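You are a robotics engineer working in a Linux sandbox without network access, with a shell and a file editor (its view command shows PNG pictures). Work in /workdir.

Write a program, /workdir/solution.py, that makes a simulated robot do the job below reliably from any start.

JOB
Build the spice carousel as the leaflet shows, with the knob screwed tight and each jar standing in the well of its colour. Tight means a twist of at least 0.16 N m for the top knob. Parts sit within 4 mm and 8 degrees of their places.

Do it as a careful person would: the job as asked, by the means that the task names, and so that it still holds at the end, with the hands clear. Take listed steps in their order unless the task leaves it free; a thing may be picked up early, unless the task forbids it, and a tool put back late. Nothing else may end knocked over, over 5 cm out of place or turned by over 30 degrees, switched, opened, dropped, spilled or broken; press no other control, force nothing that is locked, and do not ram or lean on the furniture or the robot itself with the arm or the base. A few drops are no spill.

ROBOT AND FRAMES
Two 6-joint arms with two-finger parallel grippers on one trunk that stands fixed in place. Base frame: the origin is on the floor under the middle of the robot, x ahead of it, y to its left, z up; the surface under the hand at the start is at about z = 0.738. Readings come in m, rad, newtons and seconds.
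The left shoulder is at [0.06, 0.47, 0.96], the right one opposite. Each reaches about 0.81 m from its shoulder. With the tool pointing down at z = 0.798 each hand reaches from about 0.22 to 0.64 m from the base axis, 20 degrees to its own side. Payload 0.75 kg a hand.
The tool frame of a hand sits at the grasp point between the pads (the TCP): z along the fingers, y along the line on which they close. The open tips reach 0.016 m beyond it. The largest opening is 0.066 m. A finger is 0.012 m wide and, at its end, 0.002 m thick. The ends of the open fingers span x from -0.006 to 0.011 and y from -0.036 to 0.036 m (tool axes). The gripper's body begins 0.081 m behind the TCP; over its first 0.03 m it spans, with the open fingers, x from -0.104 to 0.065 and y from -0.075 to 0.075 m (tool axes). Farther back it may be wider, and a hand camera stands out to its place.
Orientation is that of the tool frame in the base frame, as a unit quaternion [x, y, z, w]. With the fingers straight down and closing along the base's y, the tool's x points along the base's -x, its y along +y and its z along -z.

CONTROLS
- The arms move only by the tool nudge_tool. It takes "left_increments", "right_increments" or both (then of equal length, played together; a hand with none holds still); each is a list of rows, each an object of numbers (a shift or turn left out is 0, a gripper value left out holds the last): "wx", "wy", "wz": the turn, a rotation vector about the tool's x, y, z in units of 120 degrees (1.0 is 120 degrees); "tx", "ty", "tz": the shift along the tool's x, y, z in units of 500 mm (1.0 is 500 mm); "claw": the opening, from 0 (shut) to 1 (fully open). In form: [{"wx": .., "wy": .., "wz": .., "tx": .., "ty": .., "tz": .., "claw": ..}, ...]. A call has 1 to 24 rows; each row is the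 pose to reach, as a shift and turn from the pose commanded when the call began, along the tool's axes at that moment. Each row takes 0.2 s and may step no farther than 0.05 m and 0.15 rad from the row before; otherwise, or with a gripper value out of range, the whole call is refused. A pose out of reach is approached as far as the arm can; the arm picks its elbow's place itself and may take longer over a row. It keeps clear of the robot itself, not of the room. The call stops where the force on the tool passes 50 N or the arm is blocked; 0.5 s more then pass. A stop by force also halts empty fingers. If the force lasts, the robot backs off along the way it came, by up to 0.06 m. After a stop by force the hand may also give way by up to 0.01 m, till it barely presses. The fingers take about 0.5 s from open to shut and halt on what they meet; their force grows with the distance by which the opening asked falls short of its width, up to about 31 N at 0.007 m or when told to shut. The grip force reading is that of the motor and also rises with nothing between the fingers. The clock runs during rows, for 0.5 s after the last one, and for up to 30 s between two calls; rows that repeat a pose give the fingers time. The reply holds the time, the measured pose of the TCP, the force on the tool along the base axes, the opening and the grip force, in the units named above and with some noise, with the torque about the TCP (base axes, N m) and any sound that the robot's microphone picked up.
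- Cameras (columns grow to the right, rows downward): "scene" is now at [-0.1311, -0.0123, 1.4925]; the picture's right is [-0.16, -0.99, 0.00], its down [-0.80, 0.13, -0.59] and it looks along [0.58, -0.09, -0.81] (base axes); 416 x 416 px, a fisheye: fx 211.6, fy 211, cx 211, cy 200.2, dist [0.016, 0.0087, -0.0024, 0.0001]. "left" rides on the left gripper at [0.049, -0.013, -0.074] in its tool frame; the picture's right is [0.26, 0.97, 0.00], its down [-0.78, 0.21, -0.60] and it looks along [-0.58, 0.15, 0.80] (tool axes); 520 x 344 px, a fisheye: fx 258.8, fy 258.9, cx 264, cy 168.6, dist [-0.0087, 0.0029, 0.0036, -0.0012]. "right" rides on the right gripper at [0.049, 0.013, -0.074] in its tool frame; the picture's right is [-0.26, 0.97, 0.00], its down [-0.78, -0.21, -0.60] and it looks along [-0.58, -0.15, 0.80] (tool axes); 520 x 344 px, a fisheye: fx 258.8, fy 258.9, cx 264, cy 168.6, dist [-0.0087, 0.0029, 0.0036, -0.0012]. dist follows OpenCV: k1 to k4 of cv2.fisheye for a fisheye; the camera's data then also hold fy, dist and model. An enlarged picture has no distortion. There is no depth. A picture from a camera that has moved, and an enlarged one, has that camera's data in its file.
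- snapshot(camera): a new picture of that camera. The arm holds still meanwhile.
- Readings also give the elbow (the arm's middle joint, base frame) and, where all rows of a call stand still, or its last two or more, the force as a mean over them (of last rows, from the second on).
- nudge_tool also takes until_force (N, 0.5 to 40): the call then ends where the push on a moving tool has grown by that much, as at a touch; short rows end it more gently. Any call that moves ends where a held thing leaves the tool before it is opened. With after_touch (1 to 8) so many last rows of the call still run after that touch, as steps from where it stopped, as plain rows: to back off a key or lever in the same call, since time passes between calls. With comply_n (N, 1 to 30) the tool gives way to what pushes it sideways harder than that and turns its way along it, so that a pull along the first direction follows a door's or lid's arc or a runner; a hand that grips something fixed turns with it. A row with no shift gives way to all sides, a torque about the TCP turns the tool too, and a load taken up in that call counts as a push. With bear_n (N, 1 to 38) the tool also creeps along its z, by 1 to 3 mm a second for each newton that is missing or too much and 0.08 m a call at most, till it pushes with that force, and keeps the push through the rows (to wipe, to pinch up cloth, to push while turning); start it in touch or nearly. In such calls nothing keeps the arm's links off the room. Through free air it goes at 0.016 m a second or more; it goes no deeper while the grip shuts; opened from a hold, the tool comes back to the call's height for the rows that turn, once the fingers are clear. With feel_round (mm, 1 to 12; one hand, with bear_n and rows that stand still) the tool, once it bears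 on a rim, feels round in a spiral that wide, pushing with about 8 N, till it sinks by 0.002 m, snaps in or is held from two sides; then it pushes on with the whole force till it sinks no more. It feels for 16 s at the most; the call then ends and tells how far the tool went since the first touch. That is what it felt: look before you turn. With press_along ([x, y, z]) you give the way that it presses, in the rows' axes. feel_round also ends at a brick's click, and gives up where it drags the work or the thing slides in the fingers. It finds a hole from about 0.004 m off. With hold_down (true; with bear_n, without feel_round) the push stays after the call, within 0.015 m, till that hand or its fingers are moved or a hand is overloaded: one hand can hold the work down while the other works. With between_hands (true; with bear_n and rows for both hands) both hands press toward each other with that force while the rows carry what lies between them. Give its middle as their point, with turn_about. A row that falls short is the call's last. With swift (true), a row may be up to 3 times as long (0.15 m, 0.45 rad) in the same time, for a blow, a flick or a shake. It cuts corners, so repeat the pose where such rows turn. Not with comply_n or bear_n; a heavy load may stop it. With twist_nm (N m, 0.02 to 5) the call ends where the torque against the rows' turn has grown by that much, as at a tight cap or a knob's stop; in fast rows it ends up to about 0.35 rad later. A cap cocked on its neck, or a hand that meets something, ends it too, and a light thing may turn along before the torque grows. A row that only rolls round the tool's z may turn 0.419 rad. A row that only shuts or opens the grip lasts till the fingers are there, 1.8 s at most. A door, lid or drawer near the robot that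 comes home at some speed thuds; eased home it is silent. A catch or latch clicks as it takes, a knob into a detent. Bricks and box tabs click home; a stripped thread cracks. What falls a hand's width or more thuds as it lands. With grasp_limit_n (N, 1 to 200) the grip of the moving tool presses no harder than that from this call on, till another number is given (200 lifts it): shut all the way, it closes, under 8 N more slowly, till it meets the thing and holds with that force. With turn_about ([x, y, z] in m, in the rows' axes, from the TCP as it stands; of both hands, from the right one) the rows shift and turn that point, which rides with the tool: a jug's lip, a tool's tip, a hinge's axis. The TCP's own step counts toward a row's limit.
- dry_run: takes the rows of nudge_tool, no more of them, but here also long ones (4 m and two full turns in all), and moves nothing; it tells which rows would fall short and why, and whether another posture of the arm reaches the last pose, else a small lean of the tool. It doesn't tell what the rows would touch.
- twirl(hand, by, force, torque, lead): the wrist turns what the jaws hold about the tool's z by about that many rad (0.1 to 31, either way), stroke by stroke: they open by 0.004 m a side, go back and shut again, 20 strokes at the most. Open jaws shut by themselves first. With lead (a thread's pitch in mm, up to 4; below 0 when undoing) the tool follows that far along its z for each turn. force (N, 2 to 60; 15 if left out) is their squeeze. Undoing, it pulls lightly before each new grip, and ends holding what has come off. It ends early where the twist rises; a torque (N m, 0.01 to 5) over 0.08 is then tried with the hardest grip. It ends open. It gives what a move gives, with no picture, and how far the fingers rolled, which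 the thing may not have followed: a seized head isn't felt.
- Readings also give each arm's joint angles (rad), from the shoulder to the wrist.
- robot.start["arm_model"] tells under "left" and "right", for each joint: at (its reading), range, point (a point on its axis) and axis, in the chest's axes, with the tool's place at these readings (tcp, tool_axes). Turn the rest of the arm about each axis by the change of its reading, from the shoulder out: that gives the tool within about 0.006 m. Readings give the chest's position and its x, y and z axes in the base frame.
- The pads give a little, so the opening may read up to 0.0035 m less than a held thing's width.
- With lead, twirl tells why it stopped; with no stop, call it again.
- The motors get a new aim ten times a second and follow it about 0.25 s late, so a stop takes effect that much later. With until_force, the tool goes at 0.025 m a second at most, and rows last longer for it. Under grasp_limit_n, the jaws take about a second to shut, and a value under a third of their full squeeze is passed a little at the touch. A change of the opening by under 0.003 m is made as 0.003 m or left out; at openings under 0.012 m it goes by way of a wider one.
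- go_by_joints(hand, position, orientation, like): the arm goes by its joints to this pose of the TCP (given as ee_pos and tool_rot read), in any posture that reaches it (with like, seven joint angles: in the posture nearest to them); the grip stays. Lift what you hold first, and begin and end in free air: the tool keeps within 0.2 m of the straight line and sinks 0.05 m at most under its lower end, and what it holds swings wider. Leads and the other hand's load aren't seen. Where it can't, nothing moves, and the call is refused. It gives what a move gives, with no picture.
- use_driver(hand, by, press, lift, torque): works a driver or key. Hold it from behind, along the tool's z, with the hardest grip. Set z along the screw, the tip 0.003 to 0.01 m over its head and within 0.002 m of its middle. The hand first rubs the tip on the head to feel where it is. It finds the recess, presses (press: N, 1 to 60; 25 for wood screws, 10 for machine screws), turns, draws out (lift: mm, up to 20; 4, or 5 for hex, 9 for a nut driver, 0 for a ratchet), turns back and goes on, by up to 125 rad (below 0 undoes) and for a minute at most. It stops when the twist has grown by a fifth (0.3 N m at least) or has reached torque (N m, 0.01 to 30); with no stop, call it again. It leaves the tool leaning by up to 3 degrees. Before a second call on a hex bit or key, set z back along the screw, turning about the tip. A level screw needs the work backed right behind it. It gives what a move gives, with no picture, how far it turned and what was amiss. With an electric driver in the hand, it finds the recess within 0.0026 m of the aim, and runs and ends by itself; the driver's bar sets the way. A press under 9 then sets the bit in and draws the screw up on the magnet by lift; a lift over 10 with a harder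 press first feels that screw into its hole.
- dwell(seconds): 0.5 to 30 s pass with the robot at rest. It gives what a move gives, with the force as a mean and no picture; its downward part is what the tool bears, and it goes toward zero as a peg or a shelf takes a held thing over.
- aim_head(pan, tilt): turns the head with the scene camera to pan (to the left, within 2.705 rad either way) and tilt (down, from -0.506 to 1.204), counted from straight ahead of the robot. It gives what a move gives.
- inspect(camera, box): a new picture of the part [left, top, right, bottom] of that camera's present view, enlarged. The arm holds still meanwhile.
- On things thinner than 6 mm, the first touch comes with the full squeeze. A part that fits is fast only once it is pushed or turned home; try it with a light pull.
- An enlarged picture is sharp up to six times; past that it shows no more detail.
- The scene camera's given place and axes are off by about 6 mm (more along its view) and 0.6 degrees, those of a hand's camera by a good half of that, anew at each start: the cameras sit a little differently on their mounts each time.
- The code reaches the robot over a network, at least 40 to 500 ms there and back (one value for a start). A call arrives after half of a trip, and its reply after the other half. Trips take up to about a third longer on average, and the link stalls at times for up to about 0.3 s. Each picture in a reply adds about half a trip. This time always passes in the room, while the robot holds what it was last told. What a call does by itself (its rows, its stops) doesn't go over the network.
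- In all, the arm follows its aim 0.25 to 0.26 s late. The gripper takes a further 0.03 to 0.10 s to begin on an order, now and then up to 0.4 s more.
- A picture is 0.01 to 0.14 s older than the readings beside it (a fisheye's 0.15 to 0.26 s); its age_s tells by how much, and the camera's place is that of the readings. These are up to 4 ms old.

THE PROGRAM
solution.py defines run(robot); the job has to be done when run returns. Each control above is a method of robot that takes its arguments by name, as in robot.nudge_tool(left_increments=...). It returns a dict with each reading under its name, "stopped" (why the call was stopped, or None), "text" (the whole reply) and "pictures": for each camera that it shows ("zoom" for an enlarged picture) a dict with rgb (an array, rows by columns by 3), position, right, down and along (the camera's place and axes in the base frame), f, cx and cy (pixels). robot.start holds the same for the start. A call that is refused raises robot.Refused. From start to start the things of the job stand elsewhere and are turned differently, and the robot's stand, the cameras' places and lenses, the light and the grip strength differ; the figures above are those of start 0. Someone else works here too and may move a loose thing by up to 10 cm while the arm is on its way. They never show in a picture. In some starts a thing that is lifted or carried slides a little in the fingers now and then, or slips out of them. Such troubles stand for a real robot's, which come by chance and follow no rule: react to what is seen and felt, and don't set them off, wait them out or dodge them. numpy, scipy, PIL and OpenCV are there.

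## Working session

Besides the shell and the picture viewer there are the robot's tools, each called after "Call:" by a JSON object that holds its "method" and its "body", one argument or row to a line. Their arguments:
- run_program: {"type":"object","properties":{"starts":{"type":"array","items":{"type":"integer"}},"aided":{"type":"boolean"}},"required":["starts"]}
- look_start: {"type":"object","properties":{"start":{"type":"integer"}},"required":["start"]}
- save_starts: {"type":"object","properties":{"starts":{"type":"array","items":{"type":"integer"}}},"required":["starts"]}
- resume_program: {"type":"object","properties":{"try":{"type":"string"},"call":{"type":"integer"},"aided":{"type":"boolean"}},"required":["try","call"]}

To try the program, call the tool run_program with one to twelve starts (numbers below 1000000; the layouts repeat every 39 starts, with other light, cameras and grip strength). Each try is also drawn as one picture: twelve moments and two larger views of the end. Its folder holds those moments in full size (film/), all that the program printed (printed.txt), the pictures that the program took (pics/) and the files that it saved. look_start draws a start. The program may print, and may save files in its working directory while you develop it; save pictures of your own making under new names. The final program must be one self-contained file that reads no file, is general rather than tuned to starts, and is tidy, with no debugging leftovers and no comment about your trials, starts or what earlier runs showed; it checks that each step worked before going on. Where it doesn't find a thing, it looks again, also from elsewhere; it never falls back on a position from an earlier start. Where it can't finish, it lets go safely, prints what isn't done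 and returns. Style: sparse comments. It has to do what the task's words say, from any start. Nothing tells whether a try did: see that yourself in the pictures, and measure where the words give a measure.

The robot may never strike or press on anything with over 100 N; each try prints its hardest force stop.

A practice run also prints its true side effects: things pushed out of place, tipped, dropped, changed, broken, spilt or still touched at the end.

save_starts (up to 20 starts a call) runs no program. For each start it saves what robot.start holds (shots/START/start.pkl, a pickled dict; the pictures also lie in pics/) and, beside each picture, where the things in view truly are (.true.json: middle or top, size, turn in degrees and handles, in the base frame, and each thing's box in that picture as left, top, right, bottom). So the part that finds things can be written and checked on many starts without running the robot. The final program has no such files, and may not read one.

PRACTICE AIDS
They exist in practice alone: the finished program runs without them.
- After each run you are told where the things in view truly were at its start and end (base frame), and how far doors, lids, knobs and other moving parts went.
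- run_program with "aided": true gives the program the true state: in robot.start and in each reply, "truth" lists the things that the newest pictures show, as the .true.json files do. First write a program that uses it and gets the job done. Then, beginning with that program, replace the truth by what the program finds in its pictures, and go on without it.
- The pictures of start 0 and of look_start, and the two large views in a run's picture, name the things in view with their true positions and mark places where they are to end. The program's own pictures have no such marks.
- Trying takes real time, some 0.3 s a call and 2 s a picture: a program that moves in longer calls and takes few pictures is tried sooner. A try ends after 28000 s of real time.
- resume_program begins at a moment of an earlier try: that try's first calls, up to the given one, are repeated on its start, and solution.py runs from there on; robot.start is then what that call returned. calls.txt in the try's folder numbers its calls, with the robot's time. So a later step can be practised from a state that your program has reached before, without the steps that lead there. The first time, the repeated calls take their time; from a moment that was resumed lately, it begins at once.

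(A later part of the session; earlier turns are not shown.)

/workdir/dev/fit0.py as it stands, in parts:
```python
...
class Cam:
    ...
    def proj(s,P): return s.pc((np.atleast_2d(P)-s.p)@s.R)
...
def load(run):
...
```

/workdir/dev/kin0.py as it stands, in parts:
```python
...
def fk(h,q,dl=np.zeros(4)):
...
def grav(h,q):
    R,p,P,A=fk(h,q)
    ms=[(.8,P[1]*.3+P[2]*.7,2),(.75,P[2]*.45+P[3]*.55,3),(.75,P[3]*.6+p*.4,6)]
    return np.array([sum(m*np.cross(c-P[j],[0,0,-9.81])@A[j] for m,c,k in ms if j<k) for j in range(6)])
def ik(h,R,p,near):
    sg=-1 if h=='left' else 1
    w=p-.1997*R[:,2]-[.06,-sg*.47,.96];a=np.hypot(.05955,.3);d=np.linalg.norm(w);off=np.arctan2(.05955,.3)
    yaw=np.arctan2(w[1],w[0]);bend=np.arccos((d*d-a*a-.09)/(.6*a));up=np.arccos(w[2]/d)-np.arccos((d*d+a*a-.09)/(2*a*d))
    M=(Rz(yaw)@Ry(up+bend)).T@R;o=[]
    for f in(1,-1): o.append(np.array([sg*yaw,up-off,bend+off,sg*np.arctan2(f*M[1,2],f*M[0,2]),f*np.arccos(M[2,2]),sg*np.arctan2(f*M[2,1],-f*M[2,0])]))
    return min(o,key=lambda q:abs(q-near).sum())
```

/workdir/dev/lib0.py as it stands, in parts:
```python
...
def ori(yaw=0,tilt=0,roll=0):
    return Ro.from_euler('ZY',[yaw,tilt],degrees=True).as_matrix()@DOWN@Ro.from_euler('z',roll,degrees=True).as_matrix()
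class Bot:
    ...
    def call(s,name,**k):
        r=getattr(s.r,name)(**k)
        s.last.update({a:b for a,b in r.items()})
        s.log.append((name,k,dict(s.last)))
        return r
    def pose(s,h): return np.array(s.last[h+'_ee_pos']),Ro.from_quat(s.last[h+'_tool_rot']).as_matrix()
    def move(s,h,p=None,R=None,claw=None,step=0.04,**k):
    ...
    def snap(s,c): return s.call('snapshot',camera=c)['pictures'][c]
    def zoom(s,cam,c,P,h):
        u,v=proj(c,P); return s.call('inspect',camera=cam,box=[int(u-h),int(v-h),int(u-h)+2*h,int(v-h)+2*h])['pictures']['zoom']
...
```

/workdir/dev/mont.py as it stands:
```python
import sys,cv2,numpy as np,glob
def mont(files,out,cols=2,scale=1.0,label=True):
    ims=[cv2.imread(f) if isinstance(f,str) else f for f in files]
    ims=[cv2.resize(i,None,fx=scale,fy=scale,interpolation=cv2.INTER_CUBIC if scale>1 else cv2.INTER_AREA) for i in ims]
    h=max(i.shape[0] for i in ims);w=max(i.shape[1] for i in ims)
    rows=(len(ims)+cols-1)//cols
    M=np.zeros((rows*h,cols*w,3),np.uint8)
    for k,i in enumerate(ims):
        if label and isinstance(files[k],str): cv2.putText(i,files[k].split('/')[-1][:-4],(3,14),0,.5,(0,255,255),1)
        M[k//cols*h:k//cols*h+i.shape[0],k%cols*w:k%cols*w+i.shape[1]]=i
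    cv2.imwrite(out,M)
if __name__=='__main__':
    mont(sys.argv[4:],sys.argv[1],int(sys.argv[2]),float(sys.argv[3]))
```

Call:
{"method": "run_program", "body": {
  "starts": [9]
}}

```text
start 9: the program ran to its end; ended at 338 s after 207 calls; force stops 0; side effects: none; picture: runs/008_start9/film.png
truly, at the start (base frame, m): carousel foot middle [0.475, 0.041, 0.852], turned -99.0 degrees; thrust bearing middle [0.358, 0.145, 0.748], turned -79.0 degrees; wooden column middle [0.287, -0.282, 0.774], turned 27.0 degrees; paprika jar middle [0.309, -0.023, 0.777], turned 6.0 degrees; turmeric jar middle [0.29, 0.114, 0.777], turned 93.0 degrees; oregano jar middle [0.353, 0.306, 0.777], turned 56.0 degrees; cumin jar middle [0.286, -0.164, 0.777], turned 143.0 degrees; ginger jar middle [0.597, -0.023, 0.777], turned -77.0 degrees; large carousel tray middle [0.554, 0.361, 0.76], turned 73.0 degrees; cayenne jar middle [0.592, 0.053, 0.777], turned 57.0 degrees; sumac jar middle [0.559, 0.213, 0.777], turned -173.0 degrees; cloves jar middle [0.436, 0.197, 0.777], turned 106.0 degrees; nutmeg jar middle [0.334, 0.422, 0.777], turned 120.0 degrees; small carousel tray middle [0.557, -0.208, 0.782], turned -77.0 degrees; top knob middle [0.345, 0.218, 0.753], turned -59.0 degrees
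truly, at the end (base frame, m): carousel foot middle [0.475, 0.041, 0.852], turned -99.0 degrees; thrust bearing middle [0.358, 0.145, 0.748], turned -79.0 degrees; wooden column middle [0.287, -0.282, 0.774], turned 27.0 degrees; paprika jar middle [0.309, -0.023, 0.777], turned 6.0 degrees; turmeric jar middle [0.29, 0.114, 0.777], turned 93.0 degrees; oregano jar middle [0.353, 0.306, 0.777], turned 56.0 degrees; cumin jar middle [0.286, -0.164, 0.777], turned 143.0 degrees; ginger jar middle [0.597, -0.023, 0.777], turned -77.0 degrees; large carousel tray middle [0.554, 0.361, 0.76], turned 73.0 degrees; cayenne jar middle [0.592, 0.053, 0.777], turned 57.0 degrees; sumac jar middle [0.559, 0.213, 0.777], turned -173.0 degrees; cloves jar middle [0.436, 0.197, 0.777], turned 106.0 degrees; nutmeg jar middle [0.334, 0.422, 0.777], turned 120.0 degrees; small carousel tray middle [0.557, -0.208, 0.782], turned -77.0 degrees; top knob middle [0.345, 0.218, 0.753], turned -59.0 degrees
```

```bash
cd /workdir/dev; python3 -c "import matplotlib" ; python3 - <<'E'
import pickle,numpy as np
from kin0 import *
np.set_printoptions(precision=1,suppress=True,linewidth=200)
o=pickle.load(open('../runs/008_start9/o.pkl','rb'))
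pq=o[0][1]
for i,(t,q,a,b,f,f2) in enumerate(o):
    if (t=='s' and i%2==0 and i<75) or (t=='r' and i%50<46): print(i,t,(1e3*(q-pq)).astype(int) if t=='r' else np.sign(q-pq)[0],1e3*(b-q),1e3*(b-a)[:3])
    pq=q
print(grav('left',o[0][1]),grav('left',o[60][1]))
E
```

```text
0 s 0.0 [ 1.1  6.2 14.4 -9.4  0.5  1.1] [-0.1 -0.7  1.9]
2 s 1.0 [-3.6  5.3  9.7 -0.  -3.7 -4. ] [ 0.1 -0.4  1. ]
4 s 1.0 [-3.   4.1 11.  -3.  -3.9 -0.6] [0. 0. 0.]
6 s 1.0 [-2.5  5.8  5.6 -1.6  1.3  2.6] [ 0.  -0.9  2.8]
8 s -1.0 [-0.7 10.6  8.9 -2.9  3.7  6.7] [ 0.   0.  -0.3]
10 s -1.0 [ 0.9 15.  17.3  2.9 -1.6 -1.2] [-0.3  0.2 -0.7]
12 s -1.0 [ 3.2 21.4  8.3 -7.   5.3  6.2] [ 0.3 -1.3  2.8]
14 s -1.0 [ 4.7 26.  16.8 -5.6 -1.9  5.8] [0. 0. 0.]
16 s -1.0 [ 4.  32.1  9.5 -8.5  8.7  9.8] [-0.1  0.4 -1.1]
18 s -1.0 [ 3.2 37.4 14.6 -5.1  5.8  3.4] [0. 0. 0.]
20 s -1.0 [ 2.2 33.7 10.5  2.6 -1.2 -1.8] [ 0.1 -3.4  3.4]
22 s 1.0 [ 0.4 31.4 13.  -7.7  2.7  4.5] [ 1.3 -0.1  0. ]
24 s 1.0 [  0.7  26.    8.1 -12.8  -1.9   6.6] [ 0.6  0.1 -0.2]
26 s 1.0 [-3.  18.4 10.3 -3.7  3.6 -2.2] [0. 0. 0.]
28 s 1.0 [-3.4 14.3  8.8 -1.  -2.2 -2.7] [ 0.  -0.   0.4]
30 s 1.0 [-4.8  9.9  3.7 -1.4  3.1 -1.2] [ 0.1 -0.4  0.7]
32 s 1.0 [-2.7  6.3  5.8 -3.2 -3.1  3.2] [0. 0. 0.]
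34 s 1.0 [-3.6  6.8  8.5  1.1 -2.6 -5.7] [ 0.  -0.   0.3]
36 r [   3  -70 -115 -120   38   58] [-3.  37.7 10.  -4.4  8.4  1.7] [ 1.9  1.  -4.7]
37 r [  -6   91  100  183    0 -182] [ 2.2  4.7  6.7 -0.6  0.7  5.3] [-0.5  0.4  0.3]
38 r [  50 -139   37 -151    9  107] [-2.6 35.2  3.6  5.3 -0.3 -9.1] [-0.1  0.1  0.5]
39 r [-111   77 -140  -10  -38   21] [ 1.2  6.8 13.9 -2.1  6.6  0.7] [ 0.   1.2 -2.7]
40 r [ 63  -7 193 171   2   0] [-1.1 19.9  6.2  1.8 -0.2 -2.7] [-0.5  0.3 -0.3]
41 r [  14    1 -172  -51  -32  -68] [-3.4 14.4 15.6 -2.   6.8  6.9] [-0.3 -0.   0.6]
42 r [-40 100 159 -72   9   2] [-1.9  3.7  9.7 -1.   2.5 -1.7] [ 0.5 -1.   5.1]
43 r [  21 -110 -108  106  -68   60] [-3.1 38.  13.3 -5.3 10.5  7.4] [ 0.2  0.2 -0.7]
44 r [-102   98   79 -130  129 -112] [-1.4 11.   5.6  2.1 -2.5  0.6] [ 1.3  3.2 -0.8]
45 r [  50 -136  -67  111 -129   -1] [-3.1 33.5 19.1 -2.7  1.   1.2] [-0.6 -0.7 -1.4]
50 s -1.0 [-0.7 16.3  2.4 -1.1 -3.1  2.5] [ 0.1 -0.3  0.3]
52 s 1.0 [-0.5 12.4  4.6 -1.7  0.2  2.8] [ 1.2  1.2 -1.6]
54 s 1.0 [-1.9  5.6  0.7 -1.5 -2.   1.4] [ 0.  -0.   0.3]
56 s 1.0 [-3.5  5.4  1.4 -1.3  0.8 -0.3] [0. 0. 0.]
58 s -1.0 [ 0.7  6.9  7.4 -0.9 -2.7 -0.2] [-1.  -1.1  1. ]
60 s -1.0 [-0.6 13.7 10.   5.3  4.1 -1.5] [-0.1  0.3 -0.3]
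62 s -1.0 [ 2.2 19.5 13.7  0.3  1.9 -0.5] [-0.1  0.3 -0.7]
64 s -1.0 [ 0.1 24.2  8.7  5.8  8.4 -2.5] [-0.2  1.1 -4.4]
66 s -1.0 [ 0.4 20.9 11.7  4.   3.3 -2.3] [ 0.3 -1.6  0.1]
68 s -1.0 [ 1.9 21.9 13.1 -1.1  1.9 -0.7] [ 0.2 -0.9 -0.1]
70 s -1.0 [-2.9 22.8 12.7  7.2  7.1 -3.7] [0. 0. 0.]
72 s 1.0 [-0.7 16.   9.2 -2.9 -1.8  0.5] [ 1.5 -1.5  1.7]
74 s 1.0 [ 1.2  9.7  4.4 -3.8 -5.1  2.3] [0. 0. 0.]
86 r [ -41   22   18   62 -101   21] [ 2.7  6.3 -1.5 -4.9  6.6 -5.3] [ 0.3  0.4 -0.4]
87 r [ 102   46 -139  -13  173   45] [-4.4  5.7 12.6  0.6 -1.7  2.2] [ 0.9  1.4 -2.9]
88 r [-155    0  175   -8 -100 -144] [0.2 4.  1.9 1.2 0.6 3.3] [-0.9 -0.1  0.4]
89 r [ 130   -9 -124  -56   -7  139] [-5.7 14.8 13.4  4.1  1.7 -4.4] [ 0.3  0.1 -0.4]
90 r [-152  -38   69 -102   55 -183] [ 2.  22.6 -1.5  2.2 -1.7  6.6] [-0.4 -1.7  1.8]
91 r [143 -43  62   7  24  10] [-6.6 22.1 -2.7  3.2  0.2 -0.6] [-1.2 -0.4  0.6]
92 r [ -82  -16    7   99 -116   34] [ 7.  23.4 -2.6 -7.9  5.3  4.6] [ 0.5  0.8 -0.8]
93 r [ 108  -40 -168  -54   65   62] [-1.3 23.2  9.   0.5  3.2  0.5] [ 1.8  0.  -0.3]
94 r [-15  66  32  24  46  14] [ 1.6  1.9  3.4 -0.3 -5.9 -1.5] [-0.4  0.8 -0.3]
95 r [ 29 -38  52  36   6 -96] [-4.2 19.4  0.7 -2.2 -0.8  5. ] [ 0.4 -0.2  0.2]
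[ 0.   7.8  3.8 -0.1  0.4 -0. ] [ 0.   3.5  3.5 -0.   0.1 -0. ]Traceback (most recent call last):
  File "<string>", line 1, in <module>
    import matplotlib
ModuleNotFoundError: No module named 'matplotlib'
```

```bash
cd /workdir/dev; python3 - <<'E'
import pickle,numpy as np
from kin0 import *
np.set_printoptions(precision=1,suppress=True,linewidth=200)
o=pickle.load(open('../runs/008_start9/o.pkl','rb'))
q0=o[0][1]-.003
for i,(t,q,a,b,f,f2) in enumerate(o[:36]):
    print(i,round(1e3*(q-q0)[0]),1e3*(a-q0),1e3*(b-q0),1e3*(fk('left',b)[1]-fk('left',q)[1]))
E
sed -n 5,16p ../runs/008_start9/calls.txt | tr '\n' ';'
```

```text
0 3 [ 4.3  9.9 15.6 -7.7  5.7  3.2] [ 4.1  9.2 17.4 -6.4  3.5  4.1] [ -0.7   0.9 -10.9]
1 6 [ 3.8 12.2 19.1  3.5  3.3  6.1] [ 3.8 12.2 19.1  3.5  3.3  6.1] [ 0.4  1.9 -9.5]
2 9 [ 5.3 14.7 17.6  8.9  5.9  5.2] [ 5.4 14.3 18.7  9.   5.3  5. ] [ 1.1  2.2 -7.2]
3 12 [ 9.6 17.5 16.5  8.5  9.3 18.9] [ 9.1 16.6 19.4 12.7  6.6 13.9] [ 1.3  1.7 -5.4]
4 15 [12.  19.1 26.  12.  11.1 14.4] [12.  19.1 26.  12.  11.1 14.4] [ 0.8  2.4 -7.1]
5 18 [13.8 23.2 24.4 15.4 18.  16.3] [13.8 23.2 24.4 15.4 18.  16.3] [ 1.2  2.8 -6.3]
6 21 [18.5 27.7 23.7 17.4 22.7 24.7] [18.5 26.8 26.6 19.4 22.3 23.6] [ 0.5  1.7 -6.4]
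7 24 [19.8 29.8 29.9 24.  26.3 28.3] [20.1 29.6 30.3 23.8 26.1 28.6] [ 0.6  2.4 -6.6]
8 21 [20.3 31.6 30.2 18.2 24.4 27.6] [20.3 31.6 29.9 18.1 24.7 27.7] [ -0.3   0.9 -11.3]
9 18 [20.1 31.8 29.2 12.1 24.6 27.9] [19.4 31.3 30.9 15.  22.6 25.5] [ -1.2  -0.2 -14.9]
10 15 [16.1 29.8 33.1 17.9 12.9 13.9] [15.9 30.  32.3 17.9 13.4 13.8] [ -0.8  -0.6 -16.9]
11 12 [14.7 30.5 30.7 12.2 13.6 10.2] [14.5 30.4 31.  12.4 13.5  9.9] [ -1.4  -1.2 -20.3]
12 9 [11.9 31.7 14.6  2.3 17.2 17.5] [12.2 30.4 17.3  2.  14.3 15.2] [ -0.1  -1.4 -18.5]
13 6 [ 7.9 30.  17.3  3.9 13.   8. ] [ 7.5 30.1 17.3  4.3 13.2  7.4] [ -0.2  -1.  -21.5]
14 3 [ 7.7 29.  19.8 -2.6  1.1  8.8] [ 7.7 29.  19.8 -2.6  1.1  8.8] [  0.1  -2.4 -24.2]
15 0 [ 0.7 29.  15.   1.9  4.9 -2.8] [ 0.7 29.  15.   1.9  4.9 -2.8] [  0.5  -1.2 -26. ]
16 -3 [  1.1  28.7   7.6 -11.4   5.1   6.7] [  1.   29.1   6.5 -11.5   5.7   6.8] [  0.6  -2.2 -26.6]
17 -6 [-3.  28.4  7.4 -8.5 -2.4 -7.3] [-3.  28.4  7.4 -8.5 -2.4 -7.3] [  1.3  -2.4 -28.8]
18 -9 [ -5.8  28.4   5.6 -14.1  -3.2  -5.6] [ -5.8  28.4   5.6 -14.1  -3.2  -5.6] [  1.4  -2.3 -31.7]
19 -12 [ -8.5  27.4  -2.5 -15.8  -3.4  -5.1] [ -8.4  27.   -1.7 -16.2  -5.1  -7.2] [  1.9  -3.  -31. ]
20 -15 [-12.9  22.1  -7.8 -16.7  -8.5 -13.4] [-12.8  18.7  -4.5 -12.4 -16.2 -16.8] [  2.6  -2.9 -26.3]
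21 -18 [-14.5  17.6  -6.4 -19.4 -16.2 -13.3] [-15.2  18.5  -8.5 -19.8 -13.8 -15.3] [  2.5  -2.9 -28.6]
22 -15 [-16.   16.5  -2.1 -16.  -14.9 -16.3] [-14.6  16.4  -2.  -22.7 -12.3 -10.5] [  2.6  -0.3 -26.9]
23 -12 [-14.5  16.2   0.7 -17.1 -13.4  -6. ] [-14.   16.6  -0.5 -17.2 -10.2  -7. ] [  3.    0.8 -24.2]
24 -9 [ -8.9  16.9  -0.7 -21.1 -10.7  -3.3] [ -8.3  17.   -0.9 -21.8 -10.9  -2.4] [  3.1   0.2 -20.6]
25 -6 [ -8.3  16.7   6.3  -7.7 -11.   -6.8] [-9.  17.8  3.8 -7.2 -7.1 -5.6] [  2.9   1.1 -19.6]
26 -3 [-6.  15.4  7.3 -6.7  0.6 -5.2] [-6.  15.4  7.3 -6.7  0.6 -5.2] [  1.6   1.8 -17.2]
27 0 [-3.5 16.4  5.6 -3.   1.9  1.1] [-3.5 16.4  5.6 -3.   1.9  1.1] [  2.2   1.9 -13.5]
28 3 [-0.4 17.4 11.5  1.9  1.1  0.4] [-0.4 17.3 11.8  2.   0.8  0.3] [  2.    1.8 -12.9]
29 6 [ 3.3 18.7  8.4 -0.9 11.9 10.7] [ 3.3 18.7  8.4 -0.9 11.9 10.7] [  1.4   2.1 -10.3]
30 9 [ 4.1 19.3 12.   7.6 12.4  7.8] [ 4.2 18.9 12.7  7.6 12.1  7.8] [ 1.7  2.7 -8.5]
31 12 [10.7 18.8 20.7  7.5  9.  16.1] [11.3 21.7 19.6 12.  12.3 14.4] [ 0.3  0.4 -9.6]
32 15 [12.3 21.3 20.8 11.8 11.9 18.2] [12.3 21.3 20.8 11.8 11.9 18.2] [ 1.4  1.9 -6.3]
33 18 [12.6 25.9 20.1 20.6 17.6 16.8] [12.6 25.9 20.1 20.6 17.6 16.8] [ 2.1  2.5 -5.8]
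34 21 [17.4 27.8 29.1 22.  18.7 15.5] [17.4 27.8 29.5 22.1 18.4 15.3] [ 1.   2.  -7.7]
35 24 [21.1 31.2 25.9 19.6 24.1 27.2] [21.4 31.9 24.5 20.2 25.5 24.8] [ 1.4  1.7 -5.7]
5 10.0 s dwell;6 11.1 s nudge_tool;7 12.9 s dwell;8 14.0 s nudge_tool;9 15.8 s dwell;10 16.9 s nudge_tool;11 18.8 s dwell;12 19.8 s nudge_tool;13 21.6 s dwell;14 22.7 s nudge_tool;15 24.6 s dwell;16 25.6 s nudge_tool;
```

```bash
cd /workdir; cat dev/lib0.py dev/kin0.py - > solution.py <<'E'
def run(robot):
    b=Bot(robot)
    b.call('aim_head',pan=0.0,tilt=0.9)
    b.move('right',b.pose('right')[0]*[1,1,0]+[0,0,1.05]);b.move('left',b.pose('left')[0]*[1,1,0]+[0,0,1.05])
    b.move('right',[.25,-.7,1.1],ori(-50))
    c=b.snap('scene')
    h='left';off=np.radians([-0.15,0.5,-0.89,0.78,2.44,-0.83]);sag=np.radians([0,0,.24,.11,.14,0]);base=np.array([6.96,2.32,3.52])*1e-3
    def go(p,R,n=3,**k):
        q=ik(h,R,np.array(p)-base-R[:,2]*.009,np.zeros(6));q=q-off-sag*grav(h,q);R,p=fk(h,q)[:2]
        for i in range(n): r=b.move(h,p,R,**k)
        r=b.call('dwell',seconds=.5);print((b.pose(h)[0]-p)*1e3,r['left_mean force'],r['left_width'],r['left_gripper_force'])
    R=ori(-46,-35)
    go([.475,.041,1.02],R)
    go([.475,.041,.935],R,step=.02)
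    b.snap(h)
    for box in ([200,100,330,230],[220,190,330,300]): b.call('inspect',camera=h,box=box)
    b.move(h,claw=0);b.snap(h);b.zoom('scene',c,[.475,.041,.9],25)
    go([.475,.041,.955],R,n=4,step=.005);b.zoom('scene',c,[.475,.041,.85],25);print([t for t in b.last['truth'] if 'foot' in t['name']])
    go([.425,-.055,.955],R,step=.01)
    go([.425,-.055,.934],R,n=4,step=.005)
    b.move(h,claw=1)
    go([.425,-.055,1.0],R,n=1,step=.02);b.move(h,[.3,.3,1.05])
    b.zoom('scene',c,[.425,-.055,.85],25)
E
```

```text
(no output)
```

Call:
{"method": "run_program", "body": {
  "starts": [9],
  "aided": true
}}

```text
start 9: the program ran to its end; ended at 54 s after 39 calls; force stops 0; side effects: none; picture: runs/009_start9/film.png
truly, at the start (base frame, m): carousel foot middle [0.475, 0.041, 0.852], turned -99.0 degrees; thrust bearing middle [0.358, 0.145, 0.748], turned -79.0 degrees; wooden column middle [0.287, -0.282, 0.774], turned 27.0 degrees; paprika jar middle [0.309, -0.023, 0.777], turned 6.0 degrees; turmeric jar middle [0.29, 0.114, 0.777], turned 93.0 degrees; oregano jar middle [0.353, 0.306, 0.777], turned 56.0 degrees; cumin jar middle [0.286, -0.164, 0.777], turned 143.0 degrees; ginger jar middle [0.597, -0.023, 0.777], turned -77.0 degrees; large carousel tray middle [0.554, 0.361, 0.76], turned 73.0 degrees; cayenne jar middle [0.592, 0.053, 0.777], turned 57.0 degrees; sumac jar middle [0.559, 0.213, 0.777], turned -173.0 degrees; cloves jar middle [0.436, 0.197, 0.777], turned 106.0 degrees; nutmeg jar middle [0.334, 0.422, 0.777], turned 120.0 degrees; small carousel tray middle [0.557, -0.208, 0.782], turned -77.0 degrees; top knob middle [0.345, 0.218, 0.753], turned -59.0 degrees
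truly, at the end (base frame, m): carousel foot middle [0.431, -0.061, 0.852], turned -100.0 degrees; thrust bearing middle [0.358, 0.145, 0.748], turned -79.0 degrees; wooden column middle [0.287, -0.282, 0.774], turned 27.0 degrees; paprika jar middle [0.309, -0.023, 0.777], turned 6.0 degrees; turmeric jar middle [0.29, 0.114, 0.777], turned 93.0 degrees; oregano jar middle [0.353, 0.306, 0.777], turned 56.0 degrees; cumin jar middle [0.286, -0.164, 0.777], turned 143.0 degrees; ginger jar middle [0.597, -0.023, 0.777], turned -77.0 degrees; large carousel tray middle [0.554, 0.361, 0.76], turned 73.0 degrees; cayenne jar middle [0.592, 0.053, 0.777], turned 57.0 degrees; sumac jar middle [0.559, 0.213, 0.777], turned -173.0 degrees; cloves jar middle [0.436, 0.197, 0.777], turned 106.0 degrees; nutmeg jar middle [0.334, 0.422, 0.777], turned 120.0 degrees; small carousel tray middle [0.557, -0.208, 0.782], turned -77.0 degrees; top knob middle [0.345, 0.218, 0.753], turned -59.0 degrees
[-0.1431 -1.3103  0.8259] [-6.36, 6.64, -2.24] 0.0659 0.1
[-0.0355  1.5878 -2.7727] [1.15, -0.98, 2.71] 0.0659 0.1
[  1.1417   0.6154 -12.2694] [10.74, -10.86, -21.4] 0.0097 33.2
[{'name': 'carousel foot', 'centre': [0.478, 0.039, 0.862], 'size': [0.132, 0.132, 0.217], 'yaw': -99.0, 'tilt': 1, 'foot_top_z': [0.752, 0.973]}]
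[ 1.6299 -1.4514  2.2257] [-4.42, 5.97, -10.92] 0.0097 32.5
[0.1463 0.1133 0.3159] [-1.04, 1.2, -7.61] 0.0097 33.1
[ 1.9306  0.2465 -4.1903] [1.34, -1.71, -4.26] 0.0659 0.0
```

```bash
cd /workdir; python3 dev/mont.py dev/m.png 3 1.0 $(ls runs/009_start9/pics/*.png | tail -7|head -6)
```

```text
(no output)
```

View /workdir/dev/m.png

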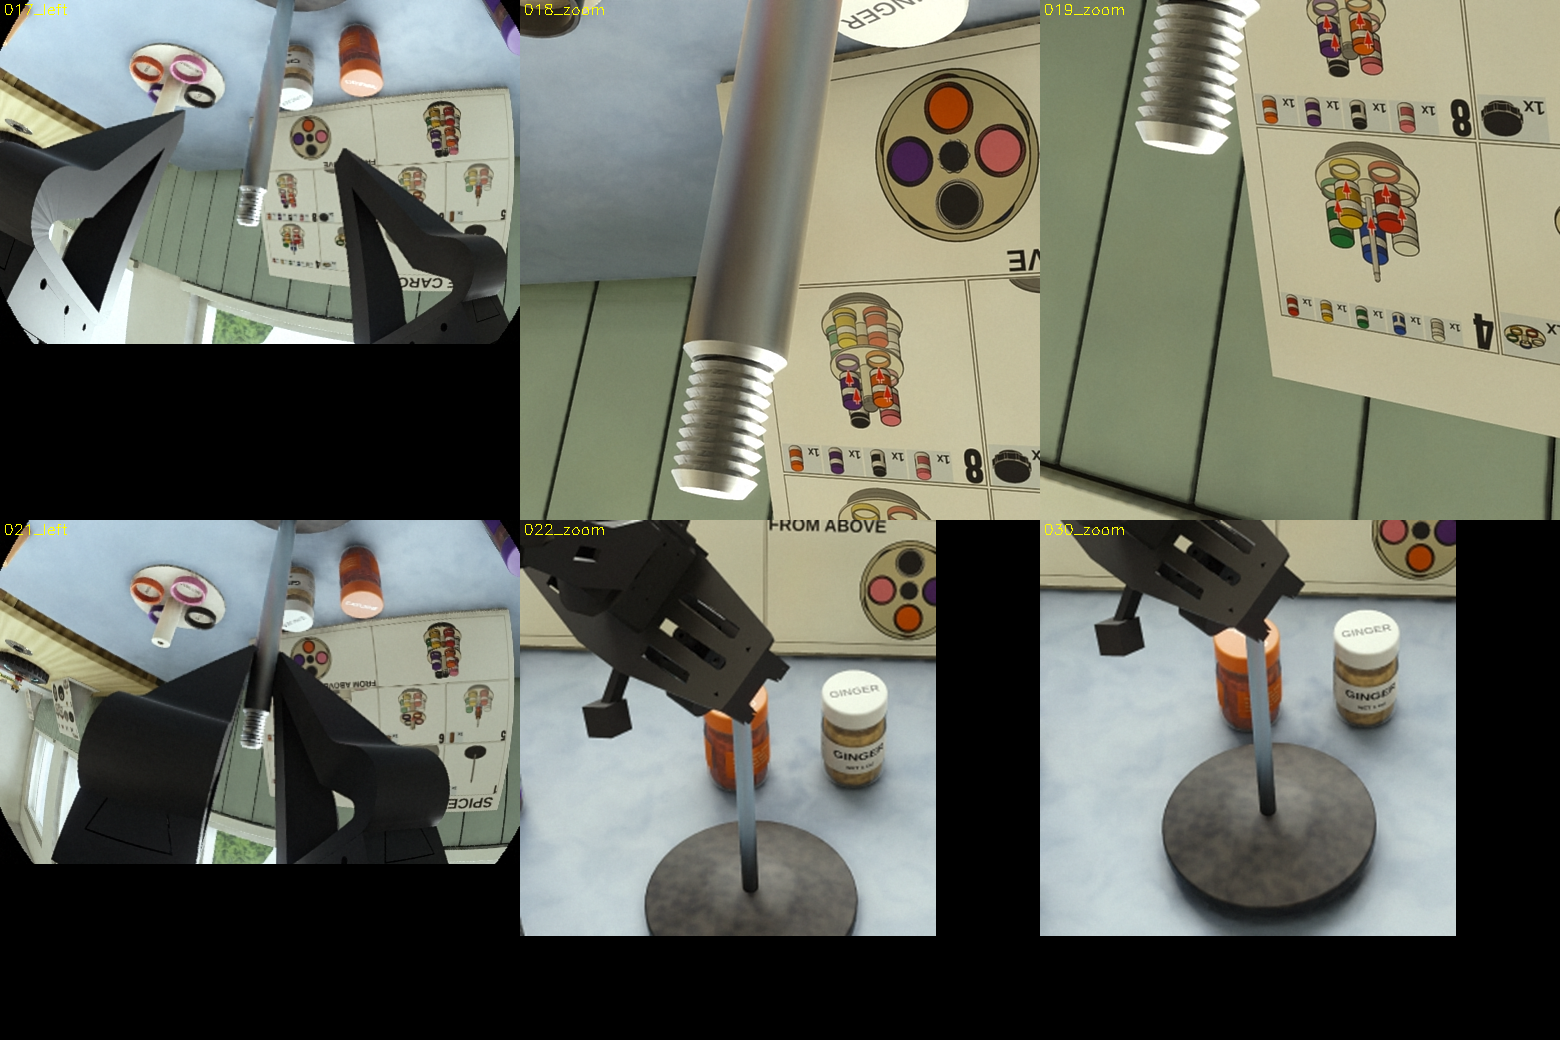

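```bash
cd /workdir
cd dev; cat > t4.py <<'E'
import pickle,numpy as np,cv2
from fit0 import *
from mont import mont
# fingertip corners, averaged over starts
ims=[]
for h in('left','right'):
    A=np.median([pickle.load(open(f'../shots/{s}/start.pkl','rb'))['pictures'][h]['rgb'] for s in range(39)],0).astype(np.uint8)
    d=pickle.load(open('../shots/0/start.pkl','rb'));c=Cam(d['pictures'][h]);c.off=0
    R=Ro.from_quat(d[h+'_tool_rot']).as_matrix();p=np.array(d[h+'_ee_pos'])
    im=cv2.resize(A[...,::-1],None,fx=3,fy=3,interpolation=cv2.INTER_CUBIC);im=(255*(im/255)**.6).astype(np.uint8)
    for sg in(1,-1):
        for th,col in((0,(0,0,255)),(1,(0,255,0))):
            P=np.array([(26,-48),(6,16),(-6,16),(-26,-48)],float);y=33+(16-P[:,1])*.1 if th==0 else 33+np.array([27,2,2,27])
            P=np.c_[P[:,0],sg*y,P[:,1]]*1e-3;P=np.vstack([np.linspace(a,b,12) for a,b in zip(P,P[1:])])
            for u in c.proj(P@R.T+p): cv2.circle(im,tuple(((u+.5)*3).astype(int)),2,col,-1)
    ims.append(im[250:850])
mont(ims,'m.png',1)
E
python3 t4.py
```

```text
(no output)
```

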